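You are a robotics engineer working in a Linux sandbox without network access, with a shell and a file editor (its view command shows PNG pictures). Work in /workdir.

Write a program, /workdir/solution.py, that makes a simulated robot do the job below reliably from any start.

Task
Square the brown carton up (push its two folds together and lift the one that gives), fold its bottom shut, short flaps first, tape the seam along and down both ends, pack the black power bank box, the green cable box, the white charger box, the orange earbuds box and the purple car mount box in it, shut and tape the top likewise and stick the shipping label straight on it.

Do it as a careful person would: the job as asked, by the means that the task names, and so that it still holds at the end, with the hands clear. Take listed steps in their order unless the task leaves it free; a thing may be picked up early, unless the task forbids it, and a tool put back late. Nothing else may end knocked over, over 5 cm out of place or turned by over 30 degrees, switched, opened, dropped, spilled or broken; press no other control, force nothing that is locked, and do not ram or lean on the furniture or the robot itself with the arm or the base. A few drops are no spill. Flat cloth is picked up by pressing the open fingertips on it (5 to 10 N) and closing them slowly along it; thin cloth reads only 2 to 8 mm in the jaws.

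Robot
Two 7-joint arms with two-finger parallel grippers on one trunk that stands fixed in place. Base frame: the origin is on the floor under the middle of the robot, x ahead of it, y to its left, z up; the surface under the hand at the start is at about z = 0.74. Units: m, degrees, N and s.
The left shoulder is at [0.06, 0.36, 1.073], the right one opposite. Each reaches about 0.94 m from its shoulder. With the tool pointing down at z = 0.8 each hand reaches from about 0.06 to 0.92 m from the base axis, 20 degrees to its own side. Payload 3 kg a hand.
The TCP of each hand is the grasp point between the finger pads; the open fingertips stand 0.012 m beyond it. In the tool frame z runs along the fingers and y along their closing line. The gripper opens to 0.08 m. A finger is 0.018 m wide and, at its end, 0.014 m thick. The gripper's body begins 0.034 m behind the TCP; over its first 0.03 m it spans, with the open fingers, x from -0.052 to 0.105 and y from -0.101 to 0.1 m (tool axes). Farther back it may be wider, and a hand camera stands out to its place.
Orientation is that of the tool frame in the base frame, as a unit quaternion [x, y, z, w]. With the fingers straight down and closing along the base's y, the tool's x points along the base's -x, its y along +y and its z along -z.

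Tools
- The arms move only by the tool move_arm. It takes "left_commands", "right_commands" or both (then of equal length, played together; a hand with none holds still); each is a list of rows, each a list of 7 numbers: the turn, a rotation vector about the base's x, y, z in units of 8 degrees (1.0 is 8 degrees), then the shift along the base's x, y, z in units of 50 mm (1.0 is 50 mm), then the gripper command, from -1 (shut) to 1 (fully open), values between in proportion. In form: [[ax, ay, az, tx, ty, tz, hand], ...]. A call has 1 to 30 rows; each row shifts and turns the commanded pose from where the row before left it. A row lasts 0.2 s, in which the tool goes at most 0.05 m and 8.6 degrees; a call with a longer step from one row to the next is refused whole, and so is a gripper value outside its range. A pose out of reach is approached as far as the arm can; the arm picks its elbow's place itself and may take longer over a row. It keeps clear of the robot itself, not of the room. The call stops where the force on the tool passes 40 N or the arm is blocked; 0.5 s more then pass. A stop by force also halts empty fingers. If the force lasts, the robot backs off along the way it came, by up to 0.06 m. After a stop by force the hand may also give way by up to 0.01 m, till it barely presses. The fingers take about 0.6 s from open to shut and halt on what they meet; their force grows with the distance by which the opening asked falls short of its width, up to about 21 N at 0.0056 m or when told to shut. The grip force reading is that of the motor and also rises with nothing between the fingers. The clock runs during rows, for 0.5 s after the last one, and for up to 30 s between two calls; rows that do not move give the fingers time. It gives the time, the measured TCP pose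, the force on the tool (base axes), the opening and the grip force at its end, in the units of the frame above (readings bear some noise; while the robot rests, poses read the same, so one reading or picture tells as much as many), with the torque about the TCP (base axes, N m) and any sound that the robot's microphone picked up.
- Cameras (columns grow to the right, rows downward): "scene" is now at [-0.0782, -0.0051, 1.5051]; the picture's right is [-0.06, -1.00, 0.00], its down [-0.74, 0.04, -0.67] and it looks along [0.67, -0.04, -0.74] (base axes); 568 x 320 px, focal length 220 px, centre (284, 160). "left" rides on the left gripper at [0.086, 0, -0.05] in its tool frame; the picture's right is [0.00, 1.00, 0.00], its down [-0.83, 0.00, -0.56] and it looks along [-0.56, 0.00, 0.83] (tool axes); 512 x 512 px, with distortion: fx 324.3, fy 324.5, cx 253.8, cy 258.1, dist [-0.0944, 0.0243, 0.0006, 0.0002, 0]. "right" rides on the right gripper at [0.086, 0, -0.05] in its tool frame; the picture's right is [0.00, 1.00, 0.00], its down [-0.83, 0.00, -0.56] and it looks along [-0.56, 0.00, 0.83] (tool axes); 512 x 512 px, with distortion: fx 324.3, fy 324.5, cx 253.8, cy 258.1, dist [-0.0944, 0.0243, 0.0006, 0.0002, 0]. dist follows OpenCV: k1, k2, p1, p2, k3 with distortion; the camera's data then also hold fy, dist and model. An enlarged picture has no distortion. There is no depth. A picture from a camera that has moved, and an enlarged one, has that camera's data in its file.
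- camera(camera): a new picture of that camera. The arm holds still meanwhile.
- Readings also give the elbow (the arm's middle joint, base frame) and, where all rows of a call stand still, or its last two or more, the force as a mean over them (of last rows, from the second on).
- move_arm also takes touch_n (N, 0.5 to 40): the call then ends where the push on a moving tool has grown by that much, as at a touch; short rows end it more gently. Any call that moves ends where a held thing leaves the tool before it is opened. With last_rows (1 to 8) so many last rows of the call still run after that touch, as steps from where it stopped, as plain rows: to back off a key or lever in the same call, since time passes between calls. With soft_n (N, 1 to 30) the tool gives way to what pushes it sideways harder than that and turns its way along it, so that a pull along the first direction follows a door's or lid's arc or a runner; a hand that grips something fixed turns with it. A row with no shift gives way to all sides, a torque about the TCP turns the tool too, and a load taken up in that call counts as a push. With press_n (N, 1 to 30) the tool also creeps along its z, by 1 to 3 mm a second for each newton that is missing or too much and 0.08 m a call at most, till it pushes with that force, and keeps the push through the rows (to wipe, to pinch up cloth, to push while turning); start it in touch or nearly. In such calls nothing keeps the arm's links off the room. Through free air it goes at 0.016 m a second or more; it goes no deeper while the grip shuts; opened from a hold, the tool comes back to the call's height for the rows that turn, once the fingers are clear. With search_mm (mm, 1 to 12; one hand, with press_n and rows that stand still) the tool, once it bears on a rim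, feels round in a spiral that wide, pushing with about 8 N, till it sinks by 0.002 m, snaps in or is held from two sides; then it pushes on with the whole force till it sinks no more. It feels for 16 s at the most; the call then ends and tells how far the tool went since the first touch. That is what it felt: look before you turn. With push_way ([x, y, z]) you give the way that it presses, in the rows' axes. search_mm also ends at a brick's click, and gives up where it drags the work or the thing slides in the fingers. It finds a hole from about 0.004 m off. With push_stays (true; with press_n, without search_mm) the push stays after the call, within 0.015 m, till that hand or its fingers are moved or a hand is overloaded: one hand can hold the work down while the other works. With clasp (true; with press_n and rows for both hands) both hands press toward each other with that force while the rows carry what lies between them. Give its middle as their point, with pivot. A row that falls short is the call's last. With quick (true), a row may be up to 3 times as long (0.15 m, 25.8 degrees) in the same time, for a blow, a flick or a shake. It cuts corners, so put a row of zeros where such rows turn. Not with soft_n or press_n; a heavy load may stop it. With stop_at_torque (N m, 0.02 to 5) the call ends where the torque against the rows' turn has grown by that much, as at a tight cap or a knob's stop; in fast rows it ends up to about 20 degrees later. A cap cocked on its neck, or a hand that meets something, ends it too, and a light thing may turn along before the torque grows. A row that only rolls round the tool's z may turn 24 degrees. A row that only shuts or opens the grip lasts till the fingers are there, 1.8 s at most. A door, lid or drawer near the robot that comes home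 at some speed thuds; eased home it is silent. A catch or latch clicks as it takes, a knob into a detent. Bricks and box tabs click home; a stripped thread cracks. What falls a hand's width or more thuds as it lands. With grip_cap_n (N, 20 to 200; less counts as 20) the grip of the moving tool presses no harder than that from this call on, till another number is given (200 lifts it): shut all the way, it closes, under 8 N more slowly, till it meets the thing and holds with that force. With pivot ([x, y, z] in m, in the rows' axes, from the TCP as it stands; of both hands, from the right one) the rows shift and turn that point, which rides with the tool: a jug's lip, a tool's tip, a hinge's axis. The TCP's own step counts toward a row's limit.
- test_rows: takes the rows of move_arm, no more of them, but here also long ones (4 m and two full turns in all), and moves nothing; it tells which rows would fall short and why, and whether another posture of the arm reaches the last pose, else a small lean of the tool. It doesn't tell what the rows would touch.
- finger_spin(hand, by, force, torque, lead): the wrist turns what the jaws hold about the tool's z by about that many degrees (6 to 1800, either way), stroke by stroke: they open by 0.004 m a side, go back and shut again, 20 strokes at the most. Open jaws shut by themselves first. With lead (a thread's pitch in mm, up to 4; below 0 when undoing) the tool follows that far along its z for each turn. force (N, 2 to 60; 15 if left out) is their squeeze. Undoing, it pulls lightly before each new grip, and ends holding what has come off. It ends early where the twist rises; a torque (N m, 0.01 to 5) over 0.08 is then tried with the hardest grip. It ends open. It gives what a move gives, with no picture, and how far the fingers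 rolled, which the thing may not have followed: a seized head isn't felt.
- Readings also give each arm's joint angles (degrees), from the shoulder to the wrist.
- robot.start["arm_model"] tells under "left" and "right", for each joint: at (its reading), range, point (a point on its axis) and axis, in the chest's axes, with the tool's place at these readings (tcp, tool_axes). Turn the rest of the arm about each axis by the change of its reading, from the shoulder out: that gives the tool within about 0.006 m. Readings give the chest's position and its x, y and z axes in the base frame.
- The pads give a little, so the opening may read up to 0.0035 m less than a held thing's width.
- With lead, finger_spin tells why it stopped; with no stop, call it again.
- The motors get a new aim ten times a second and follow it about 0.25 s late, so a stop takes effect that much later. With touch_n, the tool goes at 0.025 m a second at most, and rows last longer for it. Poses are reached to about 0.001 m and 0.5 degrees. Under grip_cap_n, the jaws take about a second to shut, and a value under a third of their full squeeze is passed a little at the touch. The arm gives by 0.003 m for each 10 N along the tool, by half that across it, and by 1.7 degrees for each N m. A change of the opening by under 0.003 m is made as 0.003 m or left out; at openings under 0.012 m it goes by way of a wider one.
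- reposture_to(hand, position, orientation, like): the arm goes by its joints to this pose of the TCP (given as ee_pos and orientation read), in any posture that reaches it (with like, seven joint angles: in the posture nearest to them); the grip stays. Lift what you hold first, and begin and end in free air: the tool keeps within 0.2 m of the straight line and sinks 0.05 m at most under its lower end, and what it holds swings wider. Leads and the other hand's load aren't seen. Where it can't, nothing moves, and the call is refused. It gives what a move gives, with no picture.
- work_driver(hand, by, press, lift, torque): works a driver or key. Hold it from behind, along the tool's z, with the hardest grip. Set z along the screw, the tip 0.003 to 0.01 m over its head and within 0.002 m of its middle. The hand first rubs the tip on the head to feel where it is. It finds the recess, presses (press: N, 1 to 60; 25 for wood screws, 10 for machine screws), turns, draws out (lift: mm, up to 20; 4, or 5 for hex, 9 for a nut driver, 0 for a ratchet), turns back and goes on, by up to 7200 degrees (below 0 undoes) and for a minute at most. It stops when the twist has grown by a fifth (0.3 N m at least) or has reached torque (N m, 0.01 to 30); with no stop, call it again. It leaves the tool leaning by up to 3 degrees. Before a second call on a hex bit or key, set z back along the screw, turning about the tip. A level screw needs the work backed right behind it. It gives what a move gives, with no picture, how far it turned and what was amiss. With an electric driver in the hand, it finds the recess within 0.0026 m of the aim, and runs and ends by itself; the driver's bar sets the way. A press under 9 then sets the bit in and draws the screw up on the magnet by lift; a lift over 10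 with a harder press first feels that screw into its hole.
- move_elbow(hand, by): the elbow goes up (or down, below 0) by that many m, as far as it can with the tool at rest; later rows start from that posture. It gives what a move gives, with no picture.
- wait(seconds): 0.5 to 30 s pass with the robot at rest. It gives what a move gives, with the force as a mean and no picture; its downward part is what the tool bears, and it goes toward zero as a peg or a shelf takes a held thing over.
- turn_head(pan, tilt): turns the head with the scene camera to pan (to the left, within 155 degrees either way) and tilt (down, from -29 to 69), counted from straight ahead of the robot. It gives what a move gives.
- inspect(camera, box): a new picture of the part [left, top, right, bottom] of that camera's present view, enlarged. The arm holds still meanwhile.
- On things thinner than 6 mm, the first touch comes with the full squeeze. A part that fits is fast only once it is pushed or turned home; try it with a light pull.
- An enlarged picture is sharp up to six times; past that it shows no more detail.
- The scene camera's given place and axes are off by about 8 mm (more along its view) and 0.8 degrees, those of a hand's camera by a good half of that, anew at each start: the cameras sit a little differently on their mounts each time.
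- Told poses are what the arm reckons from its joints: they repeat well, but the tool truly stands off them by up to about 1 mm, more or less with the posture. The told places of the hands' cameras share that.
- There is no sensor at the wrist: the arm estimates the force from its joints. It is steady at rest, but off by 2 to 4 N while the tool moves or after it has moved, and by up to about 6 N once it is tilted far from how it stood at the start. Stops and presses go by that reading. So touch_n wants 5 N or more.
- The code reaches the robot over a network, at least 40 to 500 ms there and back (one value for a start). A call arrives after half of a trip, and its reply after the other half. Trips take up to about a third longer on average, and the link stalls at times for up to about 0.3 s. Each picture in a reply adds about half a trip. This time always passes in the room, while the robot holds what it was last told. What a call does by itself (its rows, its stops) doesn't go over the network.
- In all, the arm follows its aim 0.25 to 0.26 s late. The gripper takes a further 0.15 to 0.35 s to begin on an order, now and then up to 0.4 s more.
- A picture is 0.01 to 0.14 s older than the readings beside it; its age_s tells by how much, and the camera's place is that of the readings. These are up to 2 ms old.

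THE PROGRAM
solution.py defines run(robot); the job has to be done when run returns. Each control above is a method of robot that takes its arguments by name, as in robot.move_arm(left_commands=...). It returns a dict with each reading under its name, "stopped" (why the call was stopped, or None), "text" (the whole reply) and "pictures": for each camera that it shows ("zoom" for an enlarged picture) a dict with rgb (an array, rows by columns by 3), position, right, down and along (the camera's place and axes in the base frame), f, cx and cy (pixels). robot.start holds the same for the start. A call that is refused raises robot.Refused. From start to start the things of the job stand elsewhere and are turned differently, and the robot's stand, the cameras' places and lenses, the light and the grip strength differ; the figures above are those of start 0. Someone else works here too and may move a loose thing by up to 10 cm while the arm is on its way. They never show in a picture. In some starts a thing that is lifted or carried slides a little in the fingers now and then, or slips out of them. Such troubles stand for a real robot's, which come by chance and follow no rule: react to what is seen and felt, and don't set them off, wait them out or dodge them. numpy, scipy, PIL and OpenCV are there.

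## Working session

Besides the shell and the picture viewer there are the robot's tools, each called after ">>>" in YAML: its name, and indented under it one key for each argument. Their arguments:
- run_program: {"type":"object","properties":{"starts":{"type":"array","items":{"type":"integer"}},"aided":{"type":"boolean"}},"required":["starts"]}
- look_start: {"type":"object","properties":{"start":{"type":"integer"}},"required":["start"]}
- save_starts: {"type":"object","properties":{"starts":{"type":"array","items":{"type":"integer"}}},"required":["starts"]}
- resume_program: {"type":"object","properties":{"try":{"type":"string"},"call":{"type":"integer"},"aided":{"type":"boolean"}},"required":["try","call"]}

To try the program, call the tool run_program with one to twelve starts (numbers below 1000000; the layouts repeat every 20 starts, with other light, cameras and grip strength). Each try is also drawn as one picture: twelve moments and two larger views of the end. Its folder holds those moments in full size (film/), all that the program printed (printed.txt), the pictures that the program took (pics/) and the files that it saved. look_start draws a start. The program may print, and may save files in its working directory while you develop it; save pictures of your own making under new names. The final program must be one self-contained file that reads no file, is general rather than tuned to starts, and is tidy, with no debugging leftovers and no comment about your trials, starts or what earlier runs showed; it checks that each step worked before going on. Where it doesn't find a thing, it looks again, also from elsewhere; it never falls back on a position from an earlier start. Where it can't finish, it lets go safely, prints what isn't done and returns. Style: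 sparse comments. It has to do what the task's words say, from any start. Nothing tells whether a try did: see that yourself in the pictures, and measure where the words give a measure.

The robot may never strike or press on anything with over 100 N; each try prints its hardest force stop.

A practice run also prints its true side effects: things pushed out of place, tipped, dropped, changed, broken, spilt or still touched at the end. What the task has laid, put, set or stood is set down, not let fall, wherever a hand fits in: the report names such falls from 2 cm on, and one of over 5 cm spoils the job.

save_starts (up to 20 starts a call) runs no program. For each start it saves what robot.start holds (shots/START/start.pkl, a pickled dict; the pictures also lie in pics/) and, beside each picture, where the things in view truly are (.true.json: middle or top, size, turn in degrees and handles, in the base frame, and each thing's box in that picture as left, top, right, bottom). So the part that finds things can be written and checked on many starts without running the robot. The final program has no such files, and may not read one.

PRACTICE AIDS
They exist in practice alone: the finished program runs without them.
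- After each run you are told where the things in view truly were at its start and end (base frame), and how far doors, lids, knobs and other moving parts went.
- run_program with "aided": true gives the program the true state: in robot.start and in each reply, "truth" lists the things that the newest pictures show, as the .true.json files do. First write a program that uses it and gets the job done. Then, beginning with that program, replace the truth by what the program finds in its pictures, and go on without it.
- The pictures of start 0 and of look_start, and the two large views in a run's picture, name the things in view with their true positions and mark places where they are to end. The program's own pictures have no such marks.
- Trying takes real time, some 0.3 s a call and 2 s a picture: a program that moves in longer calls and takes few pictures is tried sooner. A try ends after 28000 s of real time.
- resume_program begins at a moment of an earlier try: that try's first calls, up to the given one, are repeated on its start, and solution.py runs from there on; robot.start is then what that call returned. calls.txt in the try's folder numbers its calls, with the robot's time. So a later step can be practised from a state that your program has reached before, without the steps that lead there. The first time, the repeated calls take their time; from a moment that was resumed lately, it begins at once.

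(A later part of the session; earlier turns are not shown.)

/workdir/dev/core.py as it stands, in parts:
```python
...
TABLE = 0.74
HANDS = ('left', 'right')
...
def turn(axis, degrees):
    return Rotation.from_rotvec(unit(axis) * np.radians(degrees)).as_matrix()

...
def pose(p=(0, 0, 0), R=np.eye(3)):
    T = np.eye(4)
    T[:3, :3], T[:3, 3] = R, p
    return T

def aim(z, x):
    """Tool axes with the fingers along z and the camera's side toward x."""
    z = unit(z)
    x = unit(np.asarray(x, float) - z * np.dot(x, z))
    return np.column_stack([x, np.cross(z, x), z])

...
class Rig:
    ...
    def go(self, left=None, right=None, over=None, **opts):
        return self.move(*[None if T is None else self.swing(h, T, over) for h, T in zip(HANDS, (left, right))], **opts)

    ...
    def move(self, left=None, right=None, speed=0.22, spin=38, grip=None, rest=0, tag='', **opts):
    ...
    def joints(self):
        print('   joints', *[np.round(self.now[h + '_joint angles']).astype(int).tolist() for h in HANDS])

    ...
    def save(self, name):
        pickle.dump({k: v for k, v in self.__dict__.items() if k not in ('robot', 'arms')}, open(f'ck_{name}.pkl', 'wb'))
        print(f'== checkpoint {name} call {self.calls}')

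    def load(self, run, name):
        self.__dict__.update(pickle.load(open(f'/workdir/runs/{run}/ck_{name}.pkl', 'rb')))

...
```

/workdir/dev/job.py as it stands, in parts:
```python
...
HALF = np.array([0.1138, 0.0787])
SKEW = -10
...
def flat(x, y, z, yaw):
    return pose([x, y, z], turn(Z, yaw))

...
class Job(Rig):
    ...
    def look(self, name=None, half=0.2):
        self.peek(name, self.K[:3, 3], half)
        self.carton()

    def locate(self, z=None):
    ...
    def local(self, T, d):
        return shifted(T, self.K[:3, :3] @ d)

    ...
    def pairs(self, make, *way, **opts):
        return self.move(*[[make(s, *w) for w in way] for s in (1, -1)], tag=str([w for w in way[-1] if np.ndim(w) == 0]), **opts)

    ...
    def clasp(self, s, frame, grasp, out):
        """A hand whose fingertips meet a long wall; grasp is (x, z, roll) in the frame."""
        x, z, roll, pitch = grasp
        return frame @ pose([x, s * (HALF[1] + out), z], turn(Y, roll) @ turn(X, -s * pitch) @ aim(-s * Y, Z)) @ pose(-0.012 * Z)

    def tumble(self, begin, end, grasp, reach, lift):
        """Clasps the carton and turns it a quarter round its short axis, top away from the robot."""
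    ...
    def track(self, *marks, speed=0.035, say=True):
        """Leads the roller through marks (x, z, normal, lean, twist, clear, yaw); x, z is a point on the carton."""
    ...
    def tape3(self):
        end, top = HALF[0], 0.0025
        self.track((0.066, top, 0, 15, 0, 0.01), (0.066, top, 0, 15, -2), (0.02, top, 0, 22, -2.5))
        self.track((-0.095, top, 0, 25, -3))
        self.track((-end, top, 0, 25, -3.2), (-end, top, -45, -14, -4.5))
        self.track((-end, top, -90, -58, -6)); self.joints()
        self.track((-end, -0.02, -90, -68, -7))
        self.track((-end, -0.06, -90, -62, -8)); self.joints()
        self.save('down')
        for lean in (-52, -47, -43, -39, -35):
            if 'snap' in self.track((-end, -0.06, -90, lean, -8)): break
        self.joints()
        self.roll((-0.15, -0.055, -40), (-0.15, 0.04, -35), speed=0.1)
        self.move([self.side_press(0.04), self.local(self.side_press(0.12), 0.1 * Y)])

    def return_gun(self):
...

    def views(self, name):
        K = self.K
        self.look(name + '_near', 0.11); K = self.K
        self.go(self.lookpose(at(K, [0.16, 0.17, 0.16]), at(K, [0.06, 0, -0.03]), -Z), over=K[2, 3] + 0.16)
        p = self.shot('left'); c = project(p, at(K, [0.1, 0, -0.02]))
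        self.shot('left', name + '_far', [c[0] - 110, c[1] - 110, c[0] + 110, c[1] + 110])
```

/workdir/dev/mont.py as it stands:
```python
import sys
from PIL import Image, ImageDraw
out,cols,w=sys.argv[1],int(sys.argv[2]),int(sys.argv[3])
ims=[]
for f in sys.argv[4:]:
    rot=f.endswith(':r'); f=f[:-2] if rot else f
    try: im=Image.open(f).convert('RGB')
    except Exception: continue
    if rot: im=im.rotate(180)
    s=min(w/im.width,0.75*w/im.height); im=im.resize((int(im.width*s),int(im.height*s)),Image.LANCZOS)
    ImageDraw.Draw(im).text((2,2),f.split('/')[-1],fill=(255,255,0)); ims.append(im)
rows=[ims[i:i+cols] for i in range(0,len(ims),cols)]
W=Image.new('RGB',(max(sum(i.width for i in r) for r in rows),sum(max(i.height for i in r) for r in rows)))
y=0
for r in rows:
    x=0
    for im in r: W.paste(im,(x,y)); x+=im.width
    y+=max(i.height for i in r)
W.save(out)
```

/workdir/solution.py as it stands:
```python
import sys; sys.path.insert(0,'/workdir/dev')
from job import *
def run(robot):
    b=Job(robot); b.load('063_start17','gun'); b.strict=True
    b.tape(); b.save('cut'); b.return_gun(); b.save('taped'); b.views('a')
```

>>> resume_program:
  try: "063_start17"
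  call: 61
  aided: true

```text
start 17: the program ran to its end; ended at 262 s after 63 calls; force stops 0; side effects: none; picture: runs/069_start17/film.png
truly, at the start (base frame, m): brown carton middle [0.401, 0.025, 0.742], turned -65.0 degrees; black power bank box middle [0.397, 0.256, 0.762], turned -94.0 degrees; brown carton inside top [0.361, 0.006, 0.818], turned -65.0 degrees; green cable box middle [0.485, 0.363, 0.76], turned -94.0 degrees; white charger box middle [0.515, 0.252, 0.765], turned -92.0 degrees; orange earbuds box middle [0.6, 0.359, 0.763], turned -92.0 degrees; purple car mount box middle [0.612, 0.249, 0.765], turned -90.0 degrees; shipping label middle [0.479, -0.507, 0.815], turned -83.0 degrees; leaflet middle [0.79, -0.035, 0.873], turned -90.0 degrees; picking mat middle [0.498, 0.307, 0.744], turned -92.0 degrees; brown carton back top flap middle [0.545, -0.073, 0.751], turned to 0.0 degrees (shut 90.0, open 0.0); brown carton left top flap middle [0.463, 0.093, 0.748], turned to 0.0 degrees (shut 90.0, open 0.0); brown carton back wall middle [0.465, -0.111, 0.751], turned to 178.0 degrees (shut 90.0, open 0.0); red tape gun middle [0.499, -0.308, 0.769], turned 12.0 degrees; brown carton front top flap middle [0.481, 0.063, 0.742], turned to 0.0 degrees (shut 90.0, open 0.0); brown carton left wall middle [0.386, 0.057, 0.748], turned to 2.0 degrees (shut 90.0, open 0.0)
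truly, at the end (base frame, m): brown carton middle [0.563, 0.154, 0.866], turned -171.0 degrees; black power bank box middle [0.397, 0.256, 0.762], turned -94.0 degrees; brown carton inside top [0.576, 0.078, 0.911], turned -171.0 degrees; green cable box middle [0.485, 0.363, 0.76], turned -94.0 degrees; white charger box middle [0.515, 0.252, 0.765], turned -92.0 degrees; orange earbuds box middle [0.6, 0.359, 0.763], turned -92.0 degrees; purple car mount box middle [0.612, 0.249, 0.765], turned -90.0 degrees; shipping label middle [0.479, -0.507, 0.815], turned -83.0 degrees; red tape gun middle [0.512, -0.284, 0.769], turned 12.0 degrees; brown carton left bottom flap middle [0.645, 0.091, 0.913], turned to 90.0 degrees (shut 90.0, open 0.0); brown carton left wall middle [0.683, 0.096, 0.866], turned to 87.6 degrees (shut 90.0, open 0.0); brown carton front bottom flap middle [0.569, 0.116, 0.917], turned to 90.3 degrees (shut 90.0, open 0.0); brown carton back bottom flap middle [0.576, 0.039, 0.917], turned to 90.0 degrees (shut 90.0, open 0.0); label feeder middle [0.505, -0.504, 0.777], turned -83.0 degrees; brown carton left top flap middle [0.682, 0.096, 0.782], turned to 1.0 degrees (shut 90.0, open 0.0); brown carton front top flap middle [0.563, 0.155, 0.778], turned to -0.7 degrees (shut 90.0, open 0.0)
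truly, parts that move: brown carton back top flap turns from 90 (shut) to 0 (open) degrees: 0 at the start, -0.9 to 7.2 on the way, -0.9 at the end; brown carton left top flap turns from 90 (shut) to 0 (open) degrees: 0 at the start, 0 to 1 on the way, 1 at the end; brown carton back wall turns from 90 (shut) to 0 (open) degrees: 178 at the start, 92.4 to 178 on the way, 92.4 at the end; brown carton front top flap turns from 90 (shut) to 0 (open) degrees: 0 at the start, -0.7 to 6.7 on the way, -0.7 at the end; brown carton left wall turns from 90 (shut) to 0 (open) degrees: 2 at the start, 2 to 87.6 on the way, 87.6 at the end; brown carton right bottom flap turns from 90 (shut) to 0 (open) degrees: 90 at the start, 89.9 to 90 on the way, 90 at the end; brown carton back bottom flap turns from 90 (shut) to 0 (open) degrees: 90.3 at the start, 90 to 90.3 on the way, 90 at the end; brown carton right wall turns from 90 (shut) to 0 (open) degrees: 87.5 at the start, 87.5 to 87.6 on the way, 87.6 at the end
, 25.0, -3.0, 0.0] F[1.0, -0.1, 5.8] M0.92 g22.6 rip, rip, rip  true [-0.0948, 0.0034, 0.0133] tw-2.1 dr-6.0 u-0.0338
#93 [-0.1209, 0.0096, -14.0, -4.5, 0.0] F[0.6, -1.5, 0.4] M0.66 g23.2   true [-0.1206, 0.002, 0.0086] tw-3.7 dr-6.5 u-0.0336
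#95 [-0.1238, 0.0025, -58.0, -6.0, 0.0] F[-6.8, -0.9, 5.2] M0.48 g23.6   true [-0.1202, 0.0006, 0.0071] tw-4.2 dr-7.3 u-0.0339
   joints [-29, 13, 50, 133, 26, 32, -92] [13, -9, 31, 157, 127, 78, -37]
#97 [-0.1238, -0.02, -68.0, -7.0, 0.0] F[-11.9, -3.2, 10.0] M-0.3 g22.0   true [-0.1134, 0.0007, 0.0071] tw0.9 dr-7.6 u-0.0325
#99 [-0.1238, -0.06, -62.0, -8.0, 0.0] F[-8.9, -3.0, 10.4] M-1.48 g27.2   true [-0.0868, 0.0183, 0.0163] tw15.1 dr-0.6 u-0.0351
   joints [-29, 13, 50, 133, 26, 32, -92] [12, 5, 31, 156, 125, 78, -58]
== checkpoint down call 100
#101 [-0.1238, -0.06, -52.0, -8.0, 0.0] F[-1.9, 0.0, 7.0] M-1.13 g28.7   true [-0.0693, 0.024, 0.0167] tw18.3 dr0.9 u-0.0369
#103 [-0.1238, -0.06, -47.0, -8.0, 0.0] F[-2.6, -1.4, 8.6] M-1.26 g29.3   true [-0.0607, 0.0292, 0.0183] tw20.0 dr2.6 u-0.0377
#105 [-0.1238, -0.06, -43.0, -8.0, 0.0] F[-2.9, -0.2, 10.3] M-1.3 g29.8   true [-0.0541, 0.0295, 0.0167] tw20.8 dr2.5 u-0.0377
#107 [-0.1238, -0.06, -39.0, -8.0, 0.0] F[-5.3, -2.6, 13.1] M-1.56 g30.2   true [-0.0476, 0.0337, 0.0191] tw22.2 dr4.2 u-0.0377
#109 [-0.1238, -0.06, -35.0, -8.0, 0.0] F[-16.6, -5.9, 20.9] M-2.12 g30.6   true [-0.0455, 0.0332, 0.0165] tw21.8 dr4.0 u-0.0379
   joints [-29, 13, 50, 133, 26, 32, -92] [9, 2, 29, 150, 121, 78, -24]
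#111 [-0.15, 0.04, -35.0] F[0.0, 1.8, -3.8] M0.34 g24.9   true [-0.1716, 0.0398, 0.0259] tw-8.4 dr6.9 u-0.0435
#113 t239  | l [0.553, 0.233, 1.052] e[0, -1, 0] 0d F[1.0, -0.8, -0.3] g69.9/0 
== checkpoint cut call 113
#114 t241  | r [0.431, -0.084, 1.149] e[1, 2, 0] 0d F[-1.2, -0.5, -3.6] g23.9/22 {'heard': 'snap'}
#115 t246  | r [0.471, -0.31, 0.893] e[0, 2, -1] 0d F[0.7, 0.3, -1.8] g22.0/21 
#116 t247  | r [0.47, -0.309, 0.843] e[0, 2, -1] 0d F[-0.5, 1.0, -1.4] g22.0/21 
#117 t250  | r [0.472, -0.31, 0.774] e[2, 2, 0] 1d F[-1.0, 0.6, 1.9] g22.0/21 
#118 t252  | r [0.471, -0.309, 0.773] e[1, 2, -1] 0d F[0.4, 0.6, 2.3] g50.0/0 
#119 t254  | r [0.471, -0.309, 0.893] e[1, 3, -1] 0d F[-1.9, -0.1, -0.1] g50.0/0 
gun [0.512, -0.284, 0.769] 12.0 0
== checkpoint taped call 120
   carton  [ [0.563, 0.154, 0.866] y-171.0 t90] [i [0.576, 0.078, 0.911] y-171.0 tNone] Bw=92 lw=88 Bbf=90 lbf=90 fbf=90 rw=88 rbf=90
#122 t262  | l [0.695, 0.21, 0.985] e[0, 1, 1] 0d F[2.2, -3.0, 3.1] g69.9/0
```

```bash
cd /workdir; cat runs/069_start17/printed.txt | cut -c1-200 | head -27; ls runs/069_start17 runs/069_start17/pics | head -80; rm -f tmp/m.png; python dev/mont.py tmp/m.png 2 640 runs/069_start17/a_near.png runs/069_start17/a_far.png
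```

```text
#62 [0.14, -0.054, 45.0] F[-0.9, -0.3, -0.4] M0.23 g22.0  
   joints [-35, -21, 91, 141, 32, 43, 22] [-2, 34, 11, 112, 109, 76, 75]
#63 [0.1238, -0.054, 45.0, 1.0, 0.0] F[1.3, -0.7, -2.9] M0.17 g22.0  
#64 [0.1238, -0.054, 45.0, 3.0, 2.5] F[1.3, -2.3, -3.6] M-0.3 g22.0 rip  true [0.1224, 0.0008, -0.0502] tw0.3 dr-6.4 u-0.0343
#66 [0.1238, -0.015, 40.0, 4.0, 0.0] F[3.1, -1.0, -3.0] M-0.08 g22.4 rip, rip  true [0.1234, -0.0004, -0.0133] tw2.3 dr-6.6 u-0.0333
#68 [0.1238, 0.0025, 25.0, 4.5, 0.0] F[0.4, -1.9, -1.6] M0.26 g22.2   true [0.1171, 0.0001, 0.0056] tw1.6 dr-6.8 u-0.0346
#70 [0.1209, 0.0096, -18.0, 5.0, 0.0] F[2.9, -0.1, 1.4] M-0.31 g22.4 rip  true [0.1176, 0.0002, 0.008] tw2.3 dr-6.6 u-0.0343
#72 [0.1138, 0.0115, -20.0, 4.0, 0.0] F[4.8, -0.4, 3.5] M-0.52 g22.4   true [0.1144, 0.0002, 0.0108] tw2.8 dr-6.9 u-0.0342
#74 [0.05, 0.0115, -12.0, 2.0, 0.0] F[0.8, -1.8, 8.1] M0.13 g23.4 rip  true [0.0623, 0.0029, 0.0132] tw5.4 dr-6.7 u-0.0347
#76 [0.058, 0.0245, 0.0, 0.0, 0.0] F[-2.6, -0.4, -1.1] M0.26 g22.0 rip  true [0.0613, 0.0003, 0.0219] tw0.5 dr-6.7 u-0.0340
== checkpoint top call 77
#78 t173  | l [0.332, -0.022, 0.938] e[-2, 0, -7] 0d F[0.1, 0.4, -0.8] g60.0/0 
#79 t174  | l [0.337, -0.024, 0.932] e[1, 0, 0] 0d F[0.0, -0.2, -0.4] g60.0/0 
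#80 t176  | l [0.337, -0.024, 0.931] e[1, 0, 3] 0d F[-3.2, 2.0, 9.4] g60.0/0 
#81 t181  | l [0.486, 0.068, 0.931] e[1, -2, 3] 0d F[-1.9, -2.3, 8.0] g60.0/0 | r [0.648, 0.067, 1.115] e[2, 2, -1] 0d F[-0.4, -2.9, -1.6] g22.0/21 
#82 t182  | l [0.485, 0.199, 0.968] e[0, -1, 0] 1d F[0.0, 0.0, 1.2] g60.0/0 
#83 t187  | l [0.525, 0.205, 0.973] e[0, 0, 1] 0d F[0.7, 0.9, 0.6] g69.9/0 
   carton  [ [0.554, 0.146, 0.866] y180.0 t90] [i [0.553, 0.069, 0.911] y180.0 tNone] ftf=1 lw=88 Bbf=90 lbf=90 fbf=90 rw=88 rbf=90
   moved [-0.002 -0.001] 0.0 True
#85 t188  | l [0.553, 0.134, 0.953] e[0, 0, 0] 0d F[1.1, 0.1, 1.2] g69.9/0 
#86 t190  | l [0.553, 0.134, 0.936] e[0, 0, 0] 0d F[1.4, 0.4, 0.7] g69.9/0 
#87 t192  | l [0.553, 0.134, 0.933] e[0, 0, 2] 0d F[0.6, 0.3, 6.6] g69.9/0 
#88 t193  | l [0.554, 0.134, 0.933] e[0, 0, 4] 0d F[-1.2, 0.5, 12.6] g69.9/0 
== checkpoint side call 88
#89 [0.02, 0.0125, 22.0, -2.5, 0.0] F[1.0, -1.4, 5.5] M0.83 g22.2 rip  true [0.0222, 0.002, 0.0128] tw-0.9 dr-6.9 u-0.0342
#91 [-0.095, 0.0125, 25.0, -3.0, 0.0] F[1.0, -0.1, 5.8] M0.92 g22.6 rip, rip, rip  true [-0.0948, 0.0034, 0.0133] tw-2.1 dr-6.0 u-0.0338
#93 [-0.1209, 0.0096, -14.0, -4.5, 0.0] F[0.6, -1.5, 0.4] M0.66 g23.2   true [-0.1206, 0.002, 0.0086] tw-3.7 dr-6.5 u-0.0336
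runs/069_start17:
a_far.png
a_near.png
calls.txt
ck_cut.pkl
ck_down.pkl
ck_side.pkl
ck_taped.pkl
ck_top.pkl
film
film.png
pics
printed.txt
solution.py

runs/069_start17/pics:
084_zoom.json
084_zoom.png
088_right.json
088_right.png
091_right.json
091_right.png
093_right.json
093_right.png
096_right.json
096_right.png
098_right.json
098_right.png
100_right.json
100_right.png
103_right.json
103_right.png
111_zoom.json
111_zoom.png
118_right.json
118_right.png
121_right.json
121_right.png
123_right.json
123_right.png
126_right.json
126_right.png
128_right.json
128_right.png
130_right.json
130_right.png
132_right.json
132_right.png
134_right.json
134_right.png
137_right.json
137_right.png
139_right.json
139_right.png
141_right.json
141_right.png
143_right.json
143_right.png
152_right.json
152_right.png
153_zoom.json
153_zoom.png
156_left.json
156_left.png
157_zoom.json
157_zoom.png
```

View /workdir/tmp/m.png

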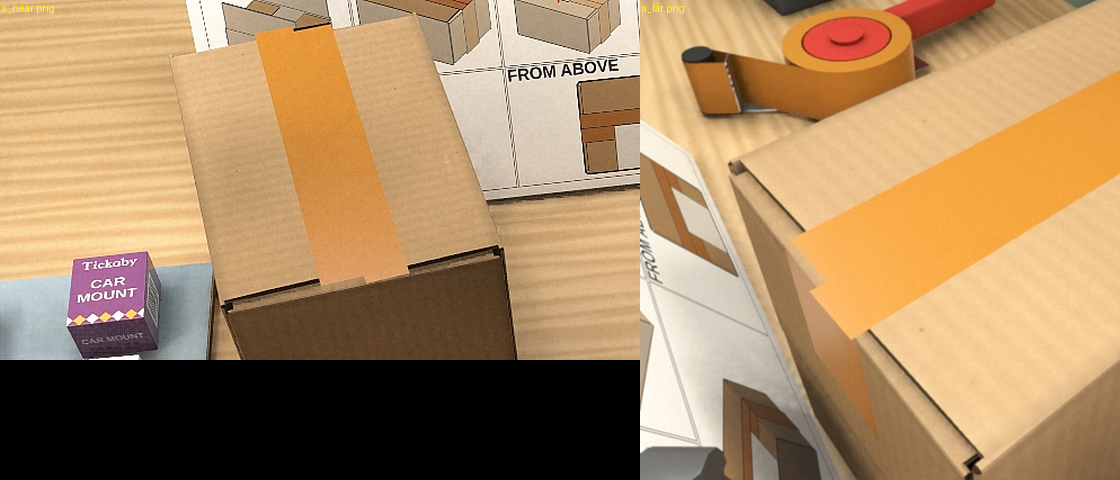

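```bash
cd /workdir; python - <<'E'
s=open('dev/job.py').read()
a=s.index("        self.track((-end, top, 0, 25, -3.2), (-end, top, -45, -14, -4.5))")
b=s.index("        self.save('down')")
s=s[:a]+'''        self.track((-end, top, 0, 22, -3.2), (-end, top, -45, 8, -4), (-end, top, -90, -8, -4.5))
        self.track((-end, -0.005, -90, -22, -5), (-end, -0.012, -90, -38, -5.5))
        self.track((-end, -0.022, -90, -60, -6.5), (-end, -0.032, -90, -66, -7.2)); self.joints()
        self.track((-end, -0.06, -90, -62, -8)); self.joints()
'''+s[b:]
open('dev/job.py','w').write(s)
open('solution.py','w').write('''import sys; sys.path.insert(0,'/workdir/dev')
from job import *
def run(robot):
    b=Job(robot); b.load('069_start17','side'); b.strict=True
    b.tape3(); b.save('cut'); b.return_gun(); b.save('taped'); b.look('a',0.12)
''')
E
```

```text
(no output)
```

>>> resume_program:
  try: "069_start17"
  call: 88
  aided: true

```text
start 17: the program ran to its end; ended at 250 s after 29 calls; force stops 0; side effects: none; picture: runs/070_start17/film.png
truly, at the start (base frame, m): brown carton middle [0.401, 0.025, 0.742], turned -65.0 degrees; black power bank box middle [0.397, 0.256, 0.762], turned -94.0 degrees; brown carton inside top [0.361, 0.006, 0.818], turned -65.0 degrees; green cable box middle [0.485, 0.363, 0.76], turned -94.0 degrees; white charger box middle [0.515, 0.252, 0.765], turned -92.0 degrees; orange earbuds box middle [0.6, 0.359, 0.763], turned -92.0 degrees; purple car mount box middle [0.612, 0.249, 0.765], turned -90.0 degrees; shipping label middle [0.479, -0.507, 0.815], turned -83.0 degrees; leaflet middle [0.79, -0.035, 0.873], turned -90.0 degrees; picking mat middle [0.498, 0.307, 0.744], turned -92.0 degrees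; brown carton back top flap middle [0.545, -0.073, 0.751], turned to 0.0 degrees (shut 90.0, open 0.0); brown carton left top flap middle [0.463, 0.093, 0.748], turned to 0.0 degrees (shut 90.0, open 0.0); brown carton back wall middle [0.465, -0.111, 0.751], turned to 178.0 degrees (shut 90.0, open 0.0); red tape gun middle [0.499, -0.308, 0.769], turned 12.0 degrees; brown carton front top flap middle [0.481, 0.063, 0.742], turned to 0.0 degrees (shut 90.0, open 0.0); brown carton left wall middle [0.386, 0.057, 0.748], turned to 2.0 degrees (shut 90.0, open 0.0)
truly, at the end (base frame, m): brown carton middle [0.554, 0.146, 0.866], turned -180.0 degrees; black power bank box middle [0.397, 0.256, 0.762], turned -94.0 degrees; brown carton inside top [0.555, 0.069, 0.911], turned -180.0 degrees; green cable box middle [0.485, 0.363, 0.76], turned -94.0 degrees; white charger box middle [0.515, 0.252, 0.765], turned -92.0 degrees; orange earbuds box middle [0.6, 0.359, 0.763], turned -92.0 degrees; purple car mount box middle [0.612, 0.249, 0.765], turned -90.0 degrees; shipping label middle [0.479, -0.507, 0.815], turned -83.0 degrees; red tape gun middle [0.502, -0.284, 0.769], turned 12.0 degrees; brown carton front bottom flap middle [0.555, 0.108, 0.917], turned to 90.2 degrees (shut 90.0, open 0.0); brown carton left bottom flap middle [0.625, 0.071, 0.913], turned to 89.9 degrees (shut 90.0, open 0.0); label feeder middle [0.505, -0.504, 0.777], turned -83.0 degrees; brown carton right bottom flap middle [0.478, 0.067, 0.913], turned to 89.9 degrees (shut 90.0, open 0.0); brown carton back bottom flap middle [0.549, 0.03, 0.917], turned to 90.1 degrees (shut 90.0, open 0.0); brown carton left wall middle [0.664, 0.069, 0.866], turned to 87.5 degrees (shut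 90.0, open 0.0); brown carton right wall middle [0.44, 0.068, 0.866], turned to 87.5 degrees (shut 90.0, open 0.0)
truly, parts that move: brown carton back top flap turns from 90 (shut) to 0 (open) degrees: 0 at the start, 0 to 0 on the way, 0 at the end; brown carton left top flap turns from 90 (shut) to 0 (open) degrees: 0 at the start, 0 to 0 on the way, 0 at the end; brown carton back wall turns from 90 (shut) to 0 (open) degrees: 178 at the start, 92.5 to 178 on the way, 92.5 at the end; brown carton front top flap turns from 90 (shut) to 0 (open) degrees: 0 at the start, 0 to 1 on the way, 1 at the end; brown carton left wall turns from 90 (shut) to 0 (open) degrees: 2 at the start, 2 to 87.5 on the way, 87.5 at the end; brown carton right bottom flap turns from 90 (shut) to 0 (open) degrees: 90 at the start, 89.9 to 90 on the way, 89.9 at the end; brown carton back bottom flap turns from 90 (shut) to 0 (open) degrees: 90.3 at the start, 90.1 to 90.3 on the way, 90.1 at the end; brown carton right wall turns from 90 (shut) to 0 (open) degrees: 87.5 at the start, 87.5 to 87.5 on the way, 87.5 at the end
#89 [0.02, 0.0125, 22.0, -2.5, 0.0] F[1.0, -1.4, 5.5] M0.83 g22.2 rip  true [0.0222, 0.0019, 0.0128] tw-1.1 dr-6.9 u-0.0341
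#91 [-0.095, 0.0125, 25.0, -3.0, 0.0] F[1.7, -0.3, 5.2] M0.84 g22.6 rip, rip, rip  true [-0.0927, 0.0018, 0.0123] tw-1.6 dr-6.7 u-0.0334
#93 [-0.1238, 0.0025, -8.0, -4.5, 0.0] F[-1.9, 0.4, 1.0] M0.73 g23.4   true [-0.1261, 0.0022, 0.0012] tw-4.4 dr-6.3 u-0.0333
#95 [-0.1238, -0.012, -38.0, -5.5, 0.0] F[-0.8, -1.8, -1.2] M0.6 g24.1   true [-0.1257, 0.0035, -0.0155] tw-5.8 dr-5.9 u-0.0342
#97 [-0.1238, -0.032, -66.0, -7.2, 0.0] F[-5.2, -0.8, 0.9] M0.94 g24.7 rip, rip  true [-0.1252, 0.0036, -0.0376] tw-7.4 dr-5.7 u-0.0349
   joints [-29, 13, 50, 134, 26, 32, -91] [13, 1, 31, 157, 127, 78, -55]
#99 [-0.1238, -0.06, -62.0, -8.0, 0.0] F[-6.3, -1.0, 1.1] M0.98 g24.7   true [-0.127, 0.0033, -0.0659] tw-8.4 dr-6.0 u-0.0343
   joints [-29, 13, 50, 134, 26, 32, -91] [12, 6, 30, 155, 125, 79, -55]
== checkpoint down call 100
#101 [-0.1238, -0.06, -52.0, -8.0, 0.0] F[-5.7, -2.0, -3.0] M0.73 g24.9   true [-0.1255, 0.0017, -0.0657] tw-8.0 dr-6.4 u-0.0347
#103 [-0.1238, -0.06, -47.0, -8.0, 0.0] F[-6.0, 0.7, -4.1] M0.91 g24.9   true [-0.1246, 0.003, -0.0648] tw-7.8 dr-5.9 u-0.0351
#105 [-0.1238, -0.06, -43.0, -8.0, 0.0] F[-7.1, -0.9, -1.0] M0.87 g24.9 snap  true [-0.1269, 0.0032, -0.0644] tw-8.3 dr-5.9 u-0.0340
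   joints [-29, 13, 50, 133, 26, 32, -91] [10, 3, 29, 152, 122, 79, -29]
#107 [-0.15, 0.04, -35.0] F[0.8, -0.4, -3.8] M0.41 g24.5   true [-0.1703, 0.0033, 0.0292] tw-7.2 dr-6.0 u-0.0351
#109 t233  | l [0.553, 0.233, 1.053] e[0, -1, 0] 0d F[0.8, -0.6, 0.9] g69.9/0 
== checkpoint cut call 109
#110 t235  | r [0.432, -0.085, 1.149] e[2, 1, -1] 0d F[-1.9, -1.2, -2.5] g24.3/21 
#111 t240  | r [0.471, -0.309, 0.893] e[1, 3, -1] 0d F[-1.2, -1.1, -1.4] g22.0/21 
#112 t242  | r [0.471, -0.309, 0.843] e[1, 2, -1] 0d F[0.2, -1.3, -1.6] g22.0/21 
#113 t245  | r [0.472, -0.309, 0.774] e[2, 3, 1] 0d F[0.6, -3.2, 5.8] g22.0/21 
#114 t248  | r [0.471, -0.308, 0.774] e[1, 3, 1] 0d F[0.3, -1.8, 1.4] g50.0/0 
#115 t250  | r [0.471, -0.308, 0.893] e[0, 3, -1] 0d F[-1.4, 0.8, -0.2] g50.0/0 
gun [0.502, -0.284, 0.769] 12.0 0
== checkpoint taped call 116
   carton  [ [0.554, 0.146, 0.866] y-180.0 t90] [i [0.555, 0.069, 0.911] y-180.0 tNone] lw=88 Bbf=90 lbf=90 fbf=90 rw=88 rbf=90
```

View /workdir/runs/070_start17/a.png

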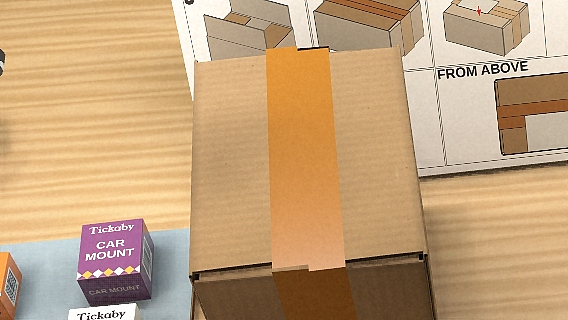

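```bash
cd /workdir; python - <<'E'
s=open('dev/job.py').read()
s=s.replace("turn(Y, roll) @ turn(X, -s * pitch) @ aim(-s * Y, Z)","turn(Y, roll) @ turn(X, s * pitch) @ aim(-s * Y, Z)")
s=s.replace("    def views(self, name):",'''    def flip(self):
        begin, grasp = self.K @ pose([0, 0, -0.05]), (-0.06, 0.008, -20, 0)
        near = [self.clasp(s, begin, grasp, 0.05) for s in (1, -1)]
        self.go(*near, over=1.0, grip=dict(left=0.06, right=0.06)); self.joints()
        middle = flat(self.edge + 0.2, self.lane, TABLE + HALF[0], 0)
        self.tumble(begin, middle, grasp, (0.127, HALF[0]), 0.012)
        self.K = middle; self.look('f1')
        grasp = (-0.06, 0.05, -90, 8)
        self.pairs(self.clasp, *[(middle, (-0.06 * t, 0.06 - 0.01 * t, 70 - 160 * t, 8 * t), 0.035) for t in np.linspace(0, 1, 5)]); self.joints()
        end = flat(self.edge + 0.105, self.lane, TABLE + 0.0525, SKEW)
        self.tumble(middle, end, grasp, (HALF[0], 0.0525), 0.012)
        self.move(*[self.local(self.cmd[h], [0, s * 0.03, 0.15]) for h, s in zip(HANDS, (1, -1))])
        self.K = end @ pose([0, 0, 0.0505])
        self.locate(); self.look('f2')

    def views(self, name):''')
open('dev/job.py','w').write(s)
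open('solution.py','w').write('''import sys; sys.path.insert(0,'/workdir/dev')
from job import *
def run(robot):
    b=Job(robot); b.load('070_start17','taped'); b.strict=True
    b.flip(); b.save('upright')
    for n,t in b.truth.items(): print(n,{k:v for k,v in t.items() if k not in('name','box')}) if 'box' in n or 'inside' in n or 'label' in n else 0
''')
E
```

```text
(no output)
```

>>> resume_program:
  try: "070_start17"
  call: 116
  aided: true

```text
start 17: the program ran to its end; ended at 285 s after 16 calls; force stops 0; side effects: none; picture: runs/071_start17/film.png
truly, at the start (base frame, m): brown carton middle [0.401, 0.025, 0.742], turned -65.0 degrees; black power bank box middle [0.397, 0.256, 0.762], turned -94.0 degrees; brown carton inside top [0.361, 0.006, 0.818], turned -65.0 degrees; green cable box middle [0.485, 0.363, 0.76], turned -94.0 degrees; white charger box middle [0.515, 0.252, 0.765], turned -92.0 degrees; orange earbuds box middle [0.6, 0.359, 0.763], turned -92.0 degrees; purple car mount box middle [0.612, 0.249, 0.765], turned -90.0 degrees; shipping label middle [0.479, -0.507, 0.815], turned -83.0 degrees; leaflet middle [0.79, -0.035, 0.873], turned -90.0 degrees; picking mat middle [0.498, 0.307, 0.744], turned -92.0 degrees; brown carton back top flap middle [0.545, -0.073, 0.751], turned to 0.0 degrees (shut 90.0, open 0.0); brown carton left top flap middle [0.463, 0.093, 0.748], turned to 0.0 degrees (shut 90.0, open 0.0); brown carton back wall middle [0.465, -0.111, 0.751], turned to 178.0 degrees (shut 90.0, open 0.0); red tape gun middle [0.499, -0.308, 0.769], turned 12.0 degrees; brown carton front top flap middle [0.481, 0.063, 0.742], turned to 0.0 degrees (shut 90.0, open 0.0); brown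 carton left wall middle [0.386, 0.057, 0.748], turned to 2.0 degrees (shut 90.0, open 0.0)
truly, at the end (base frame, m): brown carton middle [0.396, 0.058, 0.792], turned -11.0 degrees; black power bank box middle [0.397, 0.256, 0.762], turned -94.0 degrees; brown carton inside top [0.382, -0.017, 0.748], turned -11.0 degrees; green cable box middle [0.485, 0.363, 0.76], turned -94.0 degrees; white charger box middle [0.515, 0.252, 0.765], turned -92.0 degrees; orange earbuds box middle [0.6, 0.359, 0.763], turned -92.0 degrees; purple car mount box middle [0.612, 0.249, 0.765], turned -90.0 degrees; shipping label middle [0.479, -0.507, 0.815], turned -83.0 degrees; brown carton front top flap middle [0.396, 0.058, 0.881], turned to 1.4 degrees (shut 90.0, open 0.0); brown carton back top flap middle [0.374, -0.093, 0.881], turned to 1.3 degrees (shut 90.0, open 0.0); brown carton right top flap middle [0.495, -0.038, 0.877], turned to 0.0 degrees (shut 90.0, open 0.0); brown carton back wall middle [0.374, -0.094, 0.792], turned to 92.4 degrees (shut 90.0, open 0.0); brown carton left top flap middle [0.275, 0.003, 0.877], turned to 0.1 degrees (shut 90.0, open 0.0); brown carton right wall middle [0.495, -0.038, 0.792], turned to 87.6 degrees (shut 90.0, open 0.0); red tape gun middle [0.502, -0.284, 0.769], turned 12.0 degrees; brown carton front bottom flap middle [0.389, 0.021, 0.742], turned to 90.1 degrees (shut 90.0, open 0.0)
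truly, parts that move: brown carton back top flap turns from 90 (shut) to 0 (open) degrees: 0 at the start, -0.5 to 7.9 on the way, 1.3 at the end; brown carton left top flap turns from 90 (shut) to 0 (open) degrees: 0 at the start, 0 to 0.1 on the way, 0.1 at the end; brown carton back wall turns from 90 (shut) to 0 (open) degrees: 178 at the start, 92.4 to 178 on the way, 92.4 at the end; brown carton front top flap turns from 90 (shut) to 0 (open) degrees: 0 at the start, 0 to 7.3 on the way, 1.4 at the end; brown carton left wall turns from 90 (shut) to 0 (open) degrees: 2 at the start, 2 to 87.5 on the way, 87.5 at the end; brown carton front bottom flap turns from 90 (shut) to 0 (open) degrees: 90.3 at the start, 90.1 to 90.3 on the way, 90.1 at the end; brown carton right bottom flap turns from 90 (shut) to 0 (open) degrees: 90 at the start, 89.8 to 90 on the way, 89.8 at the end; brown carton back bottom flap turns from 90 (shut) to 0 (open) degrees: 90.3 at the start, 90 to 90.3 on the way, 90 at the end
20, 18, 21, 154, 98, 82, -81]
#125 t274 [0.005] | l [0.418, 0.076, 0.904] e[-1, 0, 0] 0d F[2.9, -0.8, 1.6] g60.0/0 | r [0.417, -0.113, 0.902] e[-1, 2, -2] 0d F[-1.0, -0.1, 2.5] g60.0/0 
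#126 t276 [-0.005] | l [0.419, 0.072, 0.904] e[0, 6, 0] 1d F[2.0, 11.6, 7.1] g58.9/0 | r [0.419, -0.108, 0.902] e[0, -3, -1] 1d F[-1.1, -13.6, 5.9] g61.0/2 
#127 t280 [-0.005] | l [0.449, 0.06, 0.866] e[0, 5, -1] 0d F[2.0, 9.5, 2.4] g60.8/1 | r [0.42, -0.115, 0.864] e[1, -2, -3] 0d F[-0.5, -12.1, 2.9] g60.8/2 
   joints [-26, 35, 41, 136, 80, 62, 19] [-19, 22, 28, 152, 105, 70, 6]
#128 t281 [-0.005] | l [0.45, 0.062, 0.856] e[1, 6, 2] 1d F[0.9, 12.9, 10.2] g60.6/1 | r [0.42, -0.114, 0.854] e[1, -1, 0] 0d F[-2.2, -10.7, 12.3] g60.0/0 
#129 t283 [0.035] | l [0.456, 0.095, 0.854] e[0, 0, 0] 0d F[2.9, -1.9, 2.5] g60.0/0 | r [0.412, -0.15, 0.852] e[-1, 3, -2] 0d F[-0.6, -0.3, 4.2] g60.0/0 
#130 t285  | l [0.455, 0.125, 1.004] e[-1, 0, 0] 0d F[3.9, -1.9, 2.1] g60.0/0 | r [0.412, -0.18, 1.003] e[-1, 2, -1] 0d F[0.8, -1.6, 2.1] g60.0/0 
   carton  [ [0.396, 0.058, 0.792] y-11.0 t90] [i [0.382, -0.017, 0.748] y-11.0 tNone] Btf=1 ltf=0 Bw=92 ftf=1 fbf=90 rw=88 rtf=0
   moved [-0.0035  0.0024] -1.0 True
   carton  [ [0.396, 0.058, 0.792] y-11.0 t90] [i [0.382, -0.017, 0.748] y-11.0 tNone] Btf=1 ltf=0 Bw=92 ftf=1 fbf=90 rw=88 rtf=0
== checkpoint upright call 132
black power bank box {'centre': [0.397, 0.256, 0.762], 'size': [0.056, 0.1, 0.028], 'yaw': -94.0, 'tilt': 0, 'foot_top_z': [0.748, 0.776], 'call': 132}
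brown carton inside {'top': [0.382, -0.017, 0.748], 'size': [0.208, 0.138], 'yaw': -11.0, 'call': 132}
green cable box {'centre': [0.485, 0.363, 0.76], 'size': [0.042, 0.1, 0.024], 'yaw': -94.0, 'tilt': 0, 'foot_top_z': [0.748, 0.772], 'call': 132}
white charger box {'centre': [0.515, 0.252, 0.765], 'size': [0.052, 0.07, 0.034], 'yaw': -92.0, 'tilt': 0, 'foot_top_z': [0.748, 0.782], 'call': 132}
orange earbuds box {'centre': [0.6, 0.359, 0.763], 'size': [0.052, 0.052, 0.03], 'yaw': -92.0, 'tilt': 0, 'foot_top_z': [0.748, 0.778], 'call': 132}
purple car mount box {'centre': [0.612, 0.249, 0.765], 'size': [0.05, 0.062, 0.034], 'yaw': -90.0, 'tilt': 0, 'foot_top_z': [0.748, 0.782], 'call': 132}
shipping label {'centre': [0.479, -0.507, 0.815], 'size': [0.076, 0.114, 0.0], 'yaw': -83.0, 'tilt': 0, 'foot_top_z': [0.814, 0.816], 'call': 132}
label feeder {'centre': [0.505, -0.504, 0.777], 'size': [0.12, 0.118, 0.075], 'yaw': -83.0, 'tilt': 0, 'foot_top_z': [0.74, 0.815], 'call': 116}
```

View /workdir/runs/071_start17/film.png

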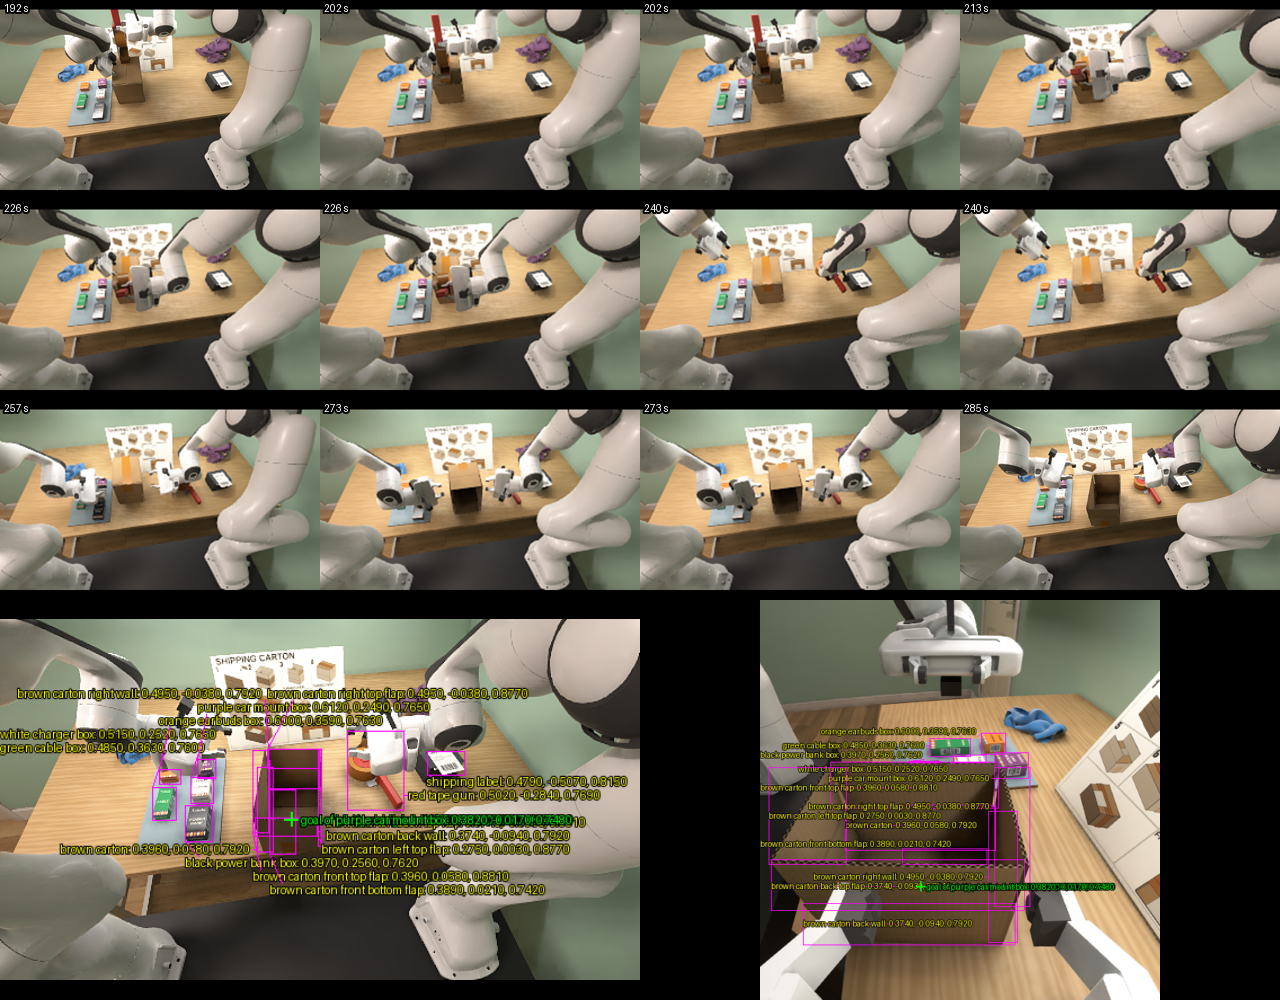

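```bash
cd /workdir; head -14 runs/071_start17/printed.txt | cut -c1-200
```

```text
#117 t257  | l [0.493, 0.209, 0.875] e[0, -1, 0] 0d F[3.5, -1.4, 3.3] g60.0/0 | r [0.493, -0.069, 0.874] e[0, 3, -1] 0d F[0.8, -0.1, 4.4] g60.0/0 
   joints [-39, 35, 31, 135, 73, 78, -2] [-11, 33, 23, 133, 94, 76, -6]
#118 t258 [0.005] | l [0.492, 0.164, 0.875] e[-1, -1, 0] 0d F[3.3, -2.0, 2.4] g60.0/0 | r [0.492, -0.023, 0.873] e[-1, 3, -2] 0d F[-0.9, -3.1, 3.7] g60.0/0 
#119 t260 [-0.005] | l [0.495, 0.161, 0.875] e[2, 6, 0] 0d F[1.3, 10.6, 6.1] g60.0/0 | r [0.494, -0.02, 0.873] e[1, -4, -2] 0d F[-1.6, -16.7, 6.7] g59.9/0 
#120 t264 [-0.005] | l [0.49, 0.072, 0.924] e[2, 7, -1] 1d F[4.7, 10.9, 0.0] g60.0/0 | r [0.488, -0.109, 0.924] e[0, -3, -2] 0d F[-2.2, -14.9, 6.3] g60.0/1 
   joints [-30, 28, 42, 138, 92, 69, 89] [-18, 23, 24, 139, 91, 80, 90]
#121 t265 [-0.005] | l [0.489, 0.072, 0.915] e[1, 6, 1] 1d F[4.3, 11.4, 7.1] g59.3/0 | r [0.489, -0.11, 0.913] e[1, -4, 0] 1d F[-1.5, -16.9, 10.2] g61.2/2 
#122 t267 [0.035] | l [0.488, 0.106, 0.914] e[0, 0, 1] 0d F[2.6, -3.2, 2.8] g60.0/0 | r [0.487, -0.143, 0.913] e[-1, 3, -1] 0d F[-0.3, -0.4, 4.1] g60.0/0 
   carton  [ [0.479, 0.057, 0.854] y-89.0 t92] [i [0.524, -0.019, 0.85] y-89.0 tNone] Btf=-0 Bw=92 ftf=1 Bbf=90 fbf=90 rw=88 rbf=90 rtf=0
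#124 t273 [0.035] | l [0.417, 0.105, 0.904] e[-1, 0, 1] 0d F[3.9, -1.0, 1.9] g60.0/0 | r [0.418, -0.143, 0.901] e[-1, 3, -3] 0d F[-0.6, -0.7, 3.0] g60.0/0 
   joints [-34, 22, 41, 153, 101, 74, -83] [-20, 18, 21, 154, 98, 82, -81]
#125 t274 [0.005] | l [0.418, 0.076, 0.904] e[-1, 0, 0] 0d F[2.9, -0.8, 1.6] g60.0/0 | r [0.417, -0.113, 0.902] e[-1, 2, -2] 0d F[-1.0, -0.1, 2.5] g60.0/0 
#126 t276 [-0.005] | l [0.419, 0.072, 0.904] e[0, 6, 0] 1d F[2.0, 11.6, 7.1] g58.9/0 | r [0.419, -0.108, 0.902] e[0, -3, -1] 1d F[-1.1, -13.6, 5.9] g61.0/2 
#127 t280 [-0.005] | l [0.449, 0.06, 0.866] e[0, 5, -1] 0d F[2.0, 9.5, 2.4] g60.8/1 | r [0.42, -0.115, 0.864] e[1, -2, -3] 0d F[-0.5, -12.1, 2.9] g60.8/2 
```

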